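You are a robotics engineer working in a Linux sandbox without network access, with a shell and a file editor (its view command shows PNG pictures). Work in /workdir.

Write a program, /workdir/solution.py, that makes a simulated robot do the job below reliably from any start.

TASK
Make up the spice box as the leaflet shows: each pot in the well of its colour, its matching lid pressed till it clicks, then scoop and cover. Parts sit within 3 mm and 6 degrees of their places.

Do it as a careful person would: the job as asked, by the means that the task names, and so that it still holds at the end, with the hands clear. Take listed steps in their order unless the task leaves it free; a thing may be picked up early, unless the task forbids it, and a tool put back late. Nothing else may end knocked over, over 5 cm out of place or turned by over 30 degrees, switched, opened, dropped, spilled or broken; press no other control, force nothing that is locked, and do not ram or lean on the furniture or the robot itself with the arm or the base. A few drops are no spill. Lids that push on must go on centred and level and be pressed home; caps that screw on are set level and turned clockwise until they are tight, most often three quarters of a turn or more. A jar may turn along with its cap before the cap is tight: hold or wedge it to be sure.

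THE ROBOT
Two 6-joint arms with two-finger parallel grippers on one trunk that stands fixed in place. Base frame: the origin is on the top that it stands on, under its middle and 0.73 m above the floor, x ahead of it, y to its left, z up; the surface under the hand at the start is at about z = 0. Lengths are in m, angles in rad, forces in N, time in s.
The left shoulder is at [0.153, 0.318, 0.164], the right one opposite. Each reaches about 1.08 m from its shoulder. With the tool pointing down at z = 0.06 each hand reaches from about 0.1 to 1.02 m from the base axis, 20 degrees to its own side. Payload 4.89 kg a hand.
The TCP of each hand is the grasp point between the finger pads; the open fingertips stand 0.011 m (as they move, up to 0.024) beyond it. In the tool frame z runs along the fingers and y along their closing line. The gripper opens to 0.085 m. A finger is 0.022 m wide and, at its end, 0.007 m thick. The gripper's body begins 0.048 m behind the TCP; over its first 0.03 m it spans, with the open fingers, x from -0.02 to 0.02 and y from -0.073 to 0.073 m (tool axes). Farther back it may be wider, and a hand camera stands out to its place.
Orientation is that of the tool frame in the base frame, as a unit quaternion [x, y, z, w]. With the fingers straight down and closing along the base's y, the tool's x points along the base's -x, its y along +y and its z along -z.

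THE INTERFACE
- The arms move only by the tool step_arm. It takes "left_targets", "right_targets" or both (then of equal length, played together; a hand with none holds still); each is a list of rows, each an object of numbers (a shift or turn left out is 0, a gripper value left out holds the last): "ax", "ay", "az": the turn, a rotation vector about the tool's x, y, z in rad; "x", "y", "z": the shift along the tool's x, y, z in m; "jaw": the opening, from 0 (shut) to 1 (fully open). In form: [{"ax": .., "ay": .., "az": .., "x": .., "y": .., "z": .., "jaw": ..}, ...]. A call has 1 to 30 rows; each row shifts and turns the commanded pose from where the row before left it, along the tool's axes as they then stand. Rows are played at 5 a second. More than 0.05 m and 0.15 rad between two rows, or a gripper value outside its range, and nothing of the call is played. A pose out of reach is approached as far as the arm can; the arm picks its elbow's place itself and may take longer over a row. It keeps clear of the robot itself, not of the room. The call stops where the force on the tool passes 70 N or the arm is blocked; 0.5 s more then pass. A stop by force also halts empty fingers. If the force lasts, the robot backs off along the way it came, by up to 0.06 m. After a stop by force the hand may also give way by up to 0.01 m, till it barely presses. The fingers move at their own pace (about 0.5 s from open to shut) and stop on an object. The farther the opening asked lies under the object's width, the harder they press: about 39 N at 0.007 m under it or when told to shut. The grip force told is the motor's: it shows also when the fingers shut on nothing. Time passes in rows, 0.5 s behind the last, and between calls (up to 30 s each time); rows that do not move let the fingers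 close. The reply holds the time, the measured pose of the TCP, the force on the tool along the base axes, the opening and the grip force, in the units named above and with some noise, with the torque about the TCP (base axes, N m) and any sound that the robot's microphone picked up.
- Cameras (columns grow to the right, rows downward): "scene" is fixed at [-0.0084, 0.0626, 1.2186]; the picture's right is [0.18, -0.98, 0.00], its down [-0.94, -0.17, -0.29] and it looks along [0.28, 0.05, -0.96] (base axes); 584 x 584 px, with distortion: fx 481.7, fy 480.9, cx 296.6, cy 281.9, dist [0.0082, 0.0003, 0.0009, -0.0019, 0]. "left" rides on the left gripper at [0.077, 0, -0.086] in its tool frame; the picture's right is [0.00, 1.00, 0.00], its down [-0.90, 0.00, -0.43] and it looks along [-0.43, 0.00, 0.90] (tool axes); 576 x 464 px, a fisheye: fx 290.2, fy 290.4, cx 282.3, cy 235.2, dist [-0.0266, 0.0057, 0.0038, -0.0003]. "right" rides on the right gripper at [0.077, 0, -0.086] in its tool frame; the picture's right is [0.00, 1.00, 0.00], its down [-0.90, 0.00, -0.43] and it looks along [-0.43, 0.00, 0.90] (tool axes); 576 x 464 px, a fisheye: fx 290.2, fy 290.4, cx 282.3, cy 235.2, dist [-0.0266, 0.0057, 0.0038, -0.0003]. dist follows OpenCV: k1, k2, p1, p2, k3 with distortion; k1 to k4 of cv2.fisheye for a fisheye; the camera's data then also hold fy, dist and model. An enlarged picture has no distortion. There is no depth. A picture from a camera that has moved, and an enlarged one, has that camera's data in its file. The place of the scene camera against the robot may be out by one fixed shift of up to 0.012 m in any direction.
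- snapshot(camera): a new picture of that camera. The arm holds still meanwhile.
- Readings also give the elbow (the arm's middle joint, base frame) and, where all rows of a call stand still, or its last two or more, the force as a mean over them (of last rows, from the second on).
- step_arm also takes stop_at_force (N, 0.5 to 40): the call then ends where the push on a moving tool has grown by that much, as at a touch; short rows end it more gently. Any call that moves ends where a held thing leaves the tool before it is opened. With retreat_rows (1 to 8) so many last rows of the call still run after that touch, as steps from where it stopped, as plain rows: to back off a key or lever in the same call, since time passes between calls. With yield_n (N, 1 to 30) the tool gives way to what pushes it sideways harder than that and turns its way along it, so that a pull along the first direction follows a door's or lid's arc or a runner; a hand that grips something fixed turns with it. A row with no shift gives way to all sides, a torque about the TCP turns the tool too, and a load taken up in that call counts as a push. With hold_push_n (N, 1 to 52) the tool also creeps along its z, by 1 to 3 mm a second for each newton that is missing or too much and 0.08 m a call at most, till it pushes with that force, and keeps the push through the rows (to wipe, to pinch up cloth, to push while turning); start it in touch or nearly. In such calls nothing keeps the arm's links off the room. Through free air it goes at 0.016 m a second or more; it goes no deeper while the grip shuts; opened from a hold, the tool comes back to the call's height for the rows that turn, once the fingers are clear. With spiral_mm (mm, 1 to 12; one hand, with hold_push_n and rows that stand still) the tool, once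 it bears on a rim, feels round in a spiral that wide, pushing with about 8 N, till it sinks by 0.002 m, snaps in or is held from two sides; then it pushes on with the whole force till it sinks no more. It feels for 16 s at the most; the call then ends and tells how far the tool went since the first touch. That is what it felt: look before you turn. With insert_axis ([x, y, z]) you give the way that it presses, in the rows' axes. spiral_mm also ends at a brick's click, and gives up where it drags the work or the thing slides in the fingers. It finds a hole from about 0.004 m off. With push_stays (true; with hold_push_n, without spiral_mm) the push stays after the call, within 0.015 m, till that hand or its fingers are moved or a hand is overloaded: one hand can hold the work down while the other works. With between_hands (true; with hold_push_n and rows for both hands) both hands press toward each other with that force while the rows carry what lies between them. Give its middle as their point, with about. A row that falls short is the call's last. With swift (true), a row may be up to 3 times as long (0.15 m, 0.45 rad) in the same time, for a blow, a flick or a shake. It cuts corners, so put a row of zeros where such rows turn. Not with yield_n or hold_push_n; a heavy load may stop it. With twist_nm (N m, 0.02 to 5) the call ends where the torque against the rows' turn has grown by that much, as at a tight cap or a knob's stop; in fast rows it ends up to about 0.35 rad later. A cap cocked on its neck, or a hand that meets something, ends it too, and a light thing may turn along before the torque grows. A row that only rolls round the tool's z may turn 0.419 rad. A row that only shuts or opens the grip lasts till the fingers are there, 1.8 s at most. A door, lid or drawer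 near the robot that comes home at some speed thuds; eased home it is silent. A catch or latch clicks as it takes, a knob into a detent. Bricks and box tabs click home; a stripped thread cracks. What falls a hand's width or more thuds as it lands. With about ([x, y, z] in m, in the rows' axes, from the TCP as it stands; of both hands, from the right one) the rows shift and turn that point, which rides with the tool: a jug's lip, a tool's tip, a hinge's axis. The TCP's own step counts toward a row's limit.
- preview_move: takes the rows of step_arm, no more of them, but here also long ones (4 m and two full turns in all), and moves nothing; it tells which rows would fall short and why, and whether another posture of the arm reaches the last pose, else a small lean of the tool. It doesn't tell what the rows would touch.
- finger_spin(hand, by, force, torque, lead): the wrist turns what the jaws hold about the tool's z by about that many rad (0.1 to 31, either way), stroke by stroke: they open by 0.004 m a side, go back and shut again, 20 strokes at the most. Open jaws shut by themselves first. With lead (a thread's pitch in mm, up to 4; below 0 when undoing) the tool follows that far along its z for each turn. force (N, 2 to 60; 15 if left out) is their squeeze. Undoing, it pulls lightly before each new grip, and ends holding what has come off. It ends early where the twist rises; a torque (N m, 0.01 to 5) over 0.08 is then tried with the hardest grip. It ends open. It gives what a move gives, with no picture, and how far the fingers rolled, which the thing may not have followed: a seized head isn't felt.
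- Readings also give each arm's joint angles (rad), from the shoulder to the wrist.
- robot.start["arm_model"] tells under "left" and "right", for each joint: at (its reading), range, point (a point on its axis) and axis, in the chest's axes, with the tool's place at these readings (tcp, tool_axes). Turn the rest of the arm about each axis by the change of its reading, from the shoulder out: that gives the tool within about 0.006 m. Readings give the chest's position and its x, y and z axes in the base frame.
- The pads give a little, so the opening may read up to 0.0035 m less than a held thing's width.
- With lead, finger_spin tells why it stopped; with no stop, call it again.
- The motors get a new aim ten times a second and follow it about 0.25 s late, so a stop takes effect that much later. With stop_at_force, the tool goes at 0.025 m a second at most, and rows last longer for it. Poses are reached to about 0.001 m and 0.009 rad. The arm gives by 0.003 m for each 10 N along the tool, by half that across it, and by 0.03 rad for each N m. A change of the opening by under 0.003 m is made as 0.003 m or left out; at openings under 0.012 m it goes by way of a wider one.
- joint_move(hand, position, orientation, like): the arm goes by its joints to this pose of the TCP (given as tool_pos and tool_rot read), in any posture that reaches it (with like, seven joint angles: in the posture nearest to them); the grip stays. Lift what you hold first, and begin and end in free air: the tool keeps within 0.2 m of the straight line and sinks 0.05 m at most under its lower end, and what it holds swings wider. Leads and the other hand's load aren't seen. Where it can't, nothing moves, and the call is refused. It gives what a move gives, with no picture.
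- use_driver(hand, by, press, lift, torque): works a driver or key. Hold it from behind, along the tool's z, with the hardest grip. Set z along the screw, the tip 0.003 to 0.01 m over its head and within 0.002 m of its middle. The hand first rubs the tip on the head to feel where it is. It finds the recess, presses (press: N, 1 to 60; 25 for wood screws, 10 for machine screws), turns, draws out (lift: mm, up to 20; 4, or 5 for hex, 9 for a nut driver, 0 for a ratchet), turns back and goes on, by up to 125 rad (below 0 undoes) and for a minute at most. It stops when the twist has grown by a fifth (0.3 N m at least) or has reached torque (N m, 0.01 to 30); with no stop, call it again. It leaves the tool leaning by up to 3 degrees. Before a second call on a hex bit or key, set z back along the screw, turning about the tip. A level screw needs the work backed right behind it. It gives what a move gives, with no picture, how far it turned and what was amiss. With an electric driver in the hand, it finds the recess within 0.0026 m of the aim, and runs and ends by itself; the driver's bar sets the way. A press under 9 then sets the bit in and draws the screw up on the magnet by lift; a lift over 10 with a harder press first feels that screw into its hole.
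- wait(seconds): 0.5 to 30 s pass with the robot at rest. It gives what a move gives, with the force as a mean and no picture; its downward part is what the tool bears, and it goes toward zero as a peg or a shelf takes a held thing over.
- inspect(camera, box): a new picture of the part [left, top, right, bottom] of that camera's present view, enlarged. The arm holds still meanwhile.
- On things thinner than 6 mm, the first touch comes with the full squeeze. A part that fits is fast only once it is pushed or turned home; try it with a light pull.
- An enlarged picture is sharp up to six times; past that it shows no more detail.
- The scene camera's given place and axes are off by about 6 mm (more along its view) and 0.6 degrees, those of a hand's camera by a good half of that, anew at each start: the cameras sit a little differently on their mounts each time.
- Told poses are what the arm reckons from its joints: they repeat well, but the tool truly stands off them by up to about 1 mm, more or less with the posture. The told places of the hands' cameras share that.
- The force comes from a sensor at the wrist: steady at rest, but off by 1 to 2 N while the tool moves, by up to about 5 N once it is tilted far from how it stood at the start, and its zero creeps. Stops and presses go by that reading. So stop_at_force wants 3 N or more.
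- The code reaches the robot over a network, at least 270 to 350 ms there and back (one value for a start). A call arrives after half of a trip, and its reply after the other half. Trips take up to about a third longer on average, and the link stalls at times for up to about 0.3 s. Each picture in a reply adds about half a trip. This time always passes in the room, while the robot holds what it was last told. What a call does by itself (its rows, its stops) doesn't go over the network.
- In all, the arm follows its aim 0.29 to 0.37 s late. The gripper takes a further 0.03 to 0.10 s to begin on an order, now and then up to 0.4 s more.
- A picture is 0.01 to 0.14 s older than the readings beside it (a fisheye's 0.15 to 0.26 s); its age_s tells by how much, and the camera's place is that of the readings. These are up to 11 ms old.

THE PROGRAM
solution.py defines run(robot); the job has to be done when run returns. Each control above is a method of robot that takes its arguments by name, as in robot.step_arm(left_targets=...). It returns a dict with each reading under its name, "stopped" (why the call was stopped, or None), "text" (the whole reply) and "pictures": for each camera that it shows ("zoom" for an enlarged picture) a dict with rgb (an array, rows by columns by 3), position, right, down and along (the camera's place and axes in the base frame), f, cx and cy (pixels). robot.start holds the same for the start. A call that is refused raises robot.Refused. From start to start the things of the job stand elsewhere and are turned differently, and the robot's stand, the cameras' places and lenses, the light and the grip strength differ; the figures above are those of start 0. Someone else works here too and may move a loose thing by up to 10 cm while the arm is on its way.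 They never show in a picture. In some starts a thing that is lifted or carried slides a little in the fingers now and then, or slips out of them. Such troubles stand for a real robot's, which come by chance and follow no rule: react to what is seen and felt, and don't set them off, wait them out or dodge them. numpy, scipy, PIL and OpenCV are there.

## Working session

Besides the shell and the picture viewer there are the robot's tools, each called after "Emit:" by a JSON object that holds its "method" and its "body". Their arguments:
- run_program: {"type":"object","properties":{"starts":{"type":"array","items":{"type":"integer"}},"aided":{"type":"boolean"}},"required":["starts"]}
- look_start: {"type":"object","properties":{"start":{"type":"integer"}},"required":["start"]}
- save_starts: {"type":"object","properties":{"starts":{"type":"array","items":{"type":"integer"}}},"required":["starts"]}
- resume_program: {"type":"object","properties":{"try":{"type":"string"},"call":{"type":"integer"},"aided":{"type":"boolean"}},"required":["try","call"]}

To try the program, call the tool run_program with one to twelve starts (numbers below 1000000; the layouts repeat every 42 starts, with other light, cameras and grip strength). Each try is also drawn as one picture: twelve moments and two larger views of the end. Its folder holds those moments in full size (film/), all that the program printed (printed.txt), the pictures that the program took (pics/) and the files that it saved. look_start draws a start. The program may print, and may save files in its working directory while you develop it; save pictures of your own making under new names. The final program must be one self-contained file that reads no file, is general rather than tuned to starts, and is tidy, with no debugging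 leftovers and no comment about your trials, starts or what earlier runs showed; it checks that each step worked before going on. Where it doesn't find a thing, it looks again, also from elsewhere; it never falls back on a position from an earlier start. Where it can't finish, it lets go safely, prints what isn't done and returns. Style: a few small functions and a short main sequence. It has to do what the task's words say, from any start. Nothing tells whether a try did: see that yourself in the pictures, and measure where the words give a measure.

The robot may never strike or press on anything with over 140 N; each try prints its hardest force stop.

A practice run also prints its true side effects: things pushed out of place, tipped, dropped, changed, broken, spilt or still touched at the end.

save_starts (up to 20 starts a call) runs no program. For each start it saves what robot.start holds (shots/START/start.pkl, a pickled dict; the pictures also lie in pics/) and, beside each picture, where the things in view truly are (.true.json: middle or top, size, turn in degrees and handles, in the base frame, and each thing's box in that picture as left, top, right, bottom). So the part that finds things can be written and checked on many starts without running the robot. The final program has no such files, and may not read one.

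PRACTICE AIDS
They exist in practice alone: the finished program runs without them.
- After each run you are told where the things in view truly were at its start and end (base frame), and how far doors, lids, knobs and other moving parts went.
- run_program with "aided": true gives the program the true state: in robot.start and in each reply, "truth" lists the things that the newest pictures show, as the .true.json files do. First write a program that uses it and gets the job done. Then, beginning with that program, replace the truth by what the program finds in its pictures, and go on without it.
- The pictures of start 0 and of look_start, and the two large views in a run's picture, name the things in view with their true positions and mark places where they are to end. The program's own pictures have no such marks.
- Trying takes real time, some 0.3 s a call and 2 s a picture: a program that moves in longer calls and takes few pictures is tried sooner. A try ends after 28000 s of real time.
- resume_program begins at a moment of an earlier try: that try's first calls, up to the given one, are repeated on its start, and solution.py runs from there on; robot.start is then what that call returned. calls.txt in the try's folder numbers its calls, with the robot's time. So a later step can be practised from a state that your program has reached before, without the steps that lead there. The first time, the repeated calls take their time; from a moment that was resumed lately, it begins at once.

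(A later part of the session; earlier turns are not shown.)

View /workdir/mont_b.png

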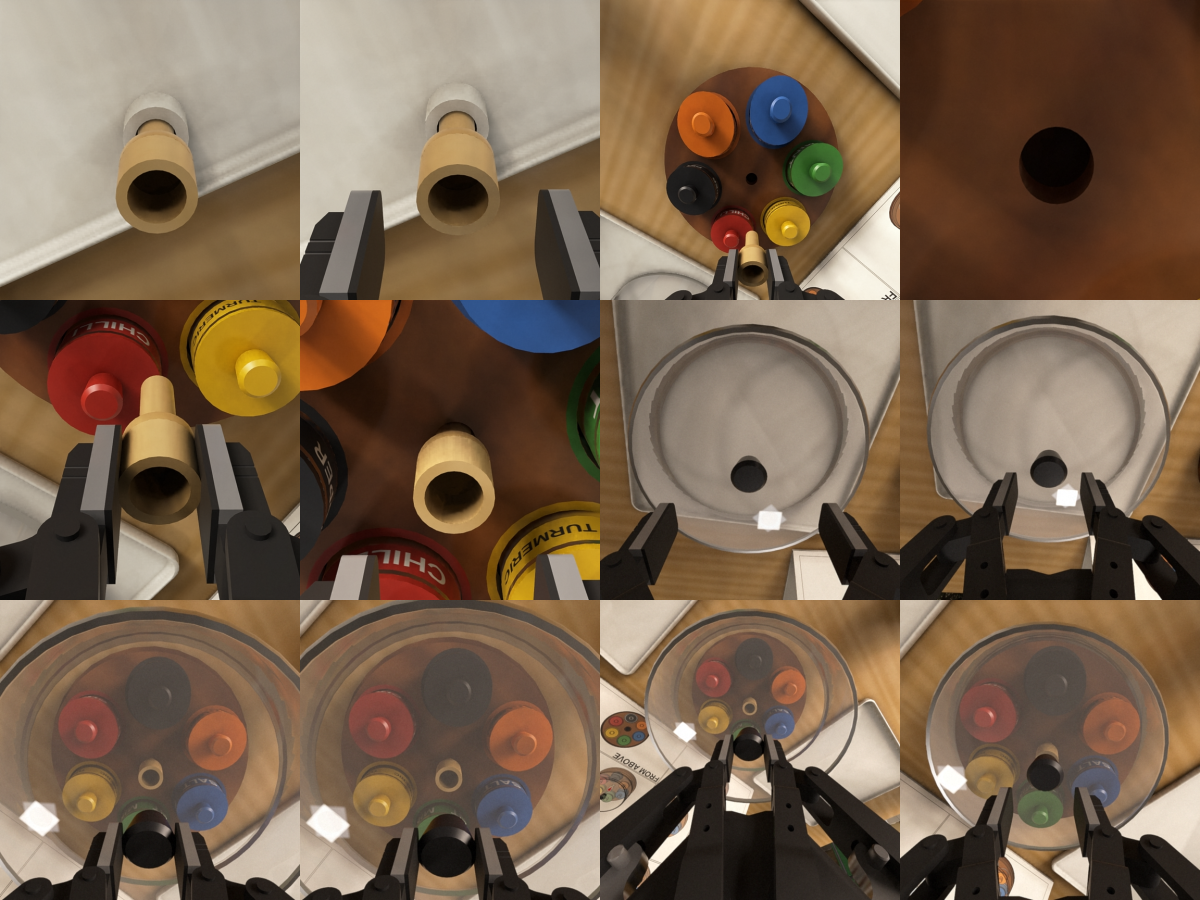

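View /workdir/mont_a.png

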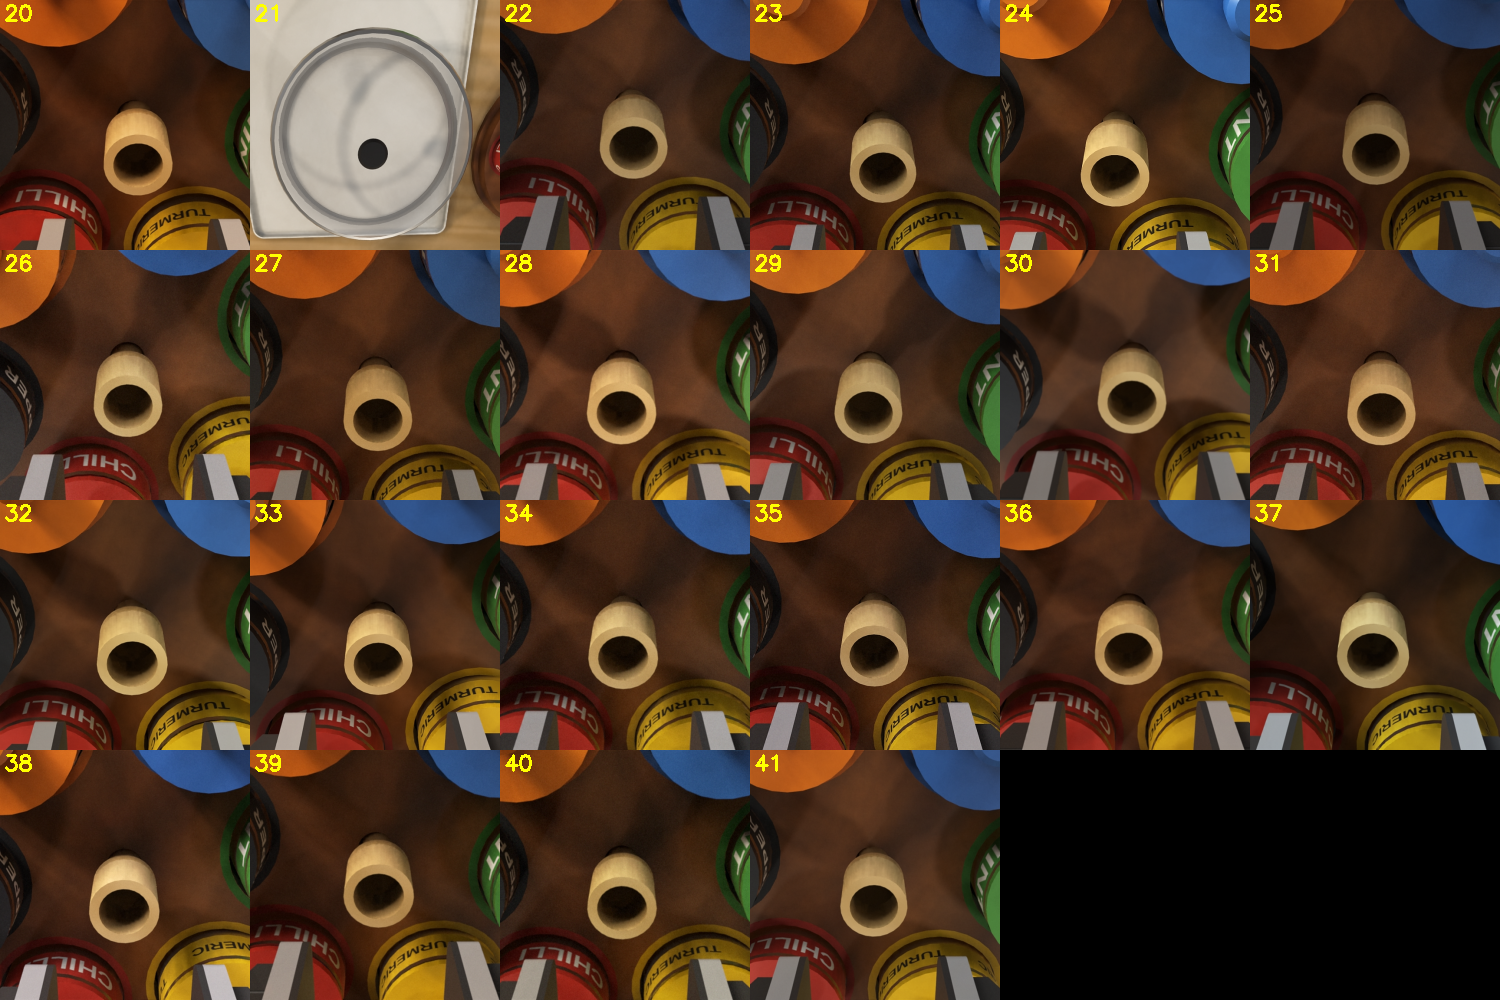

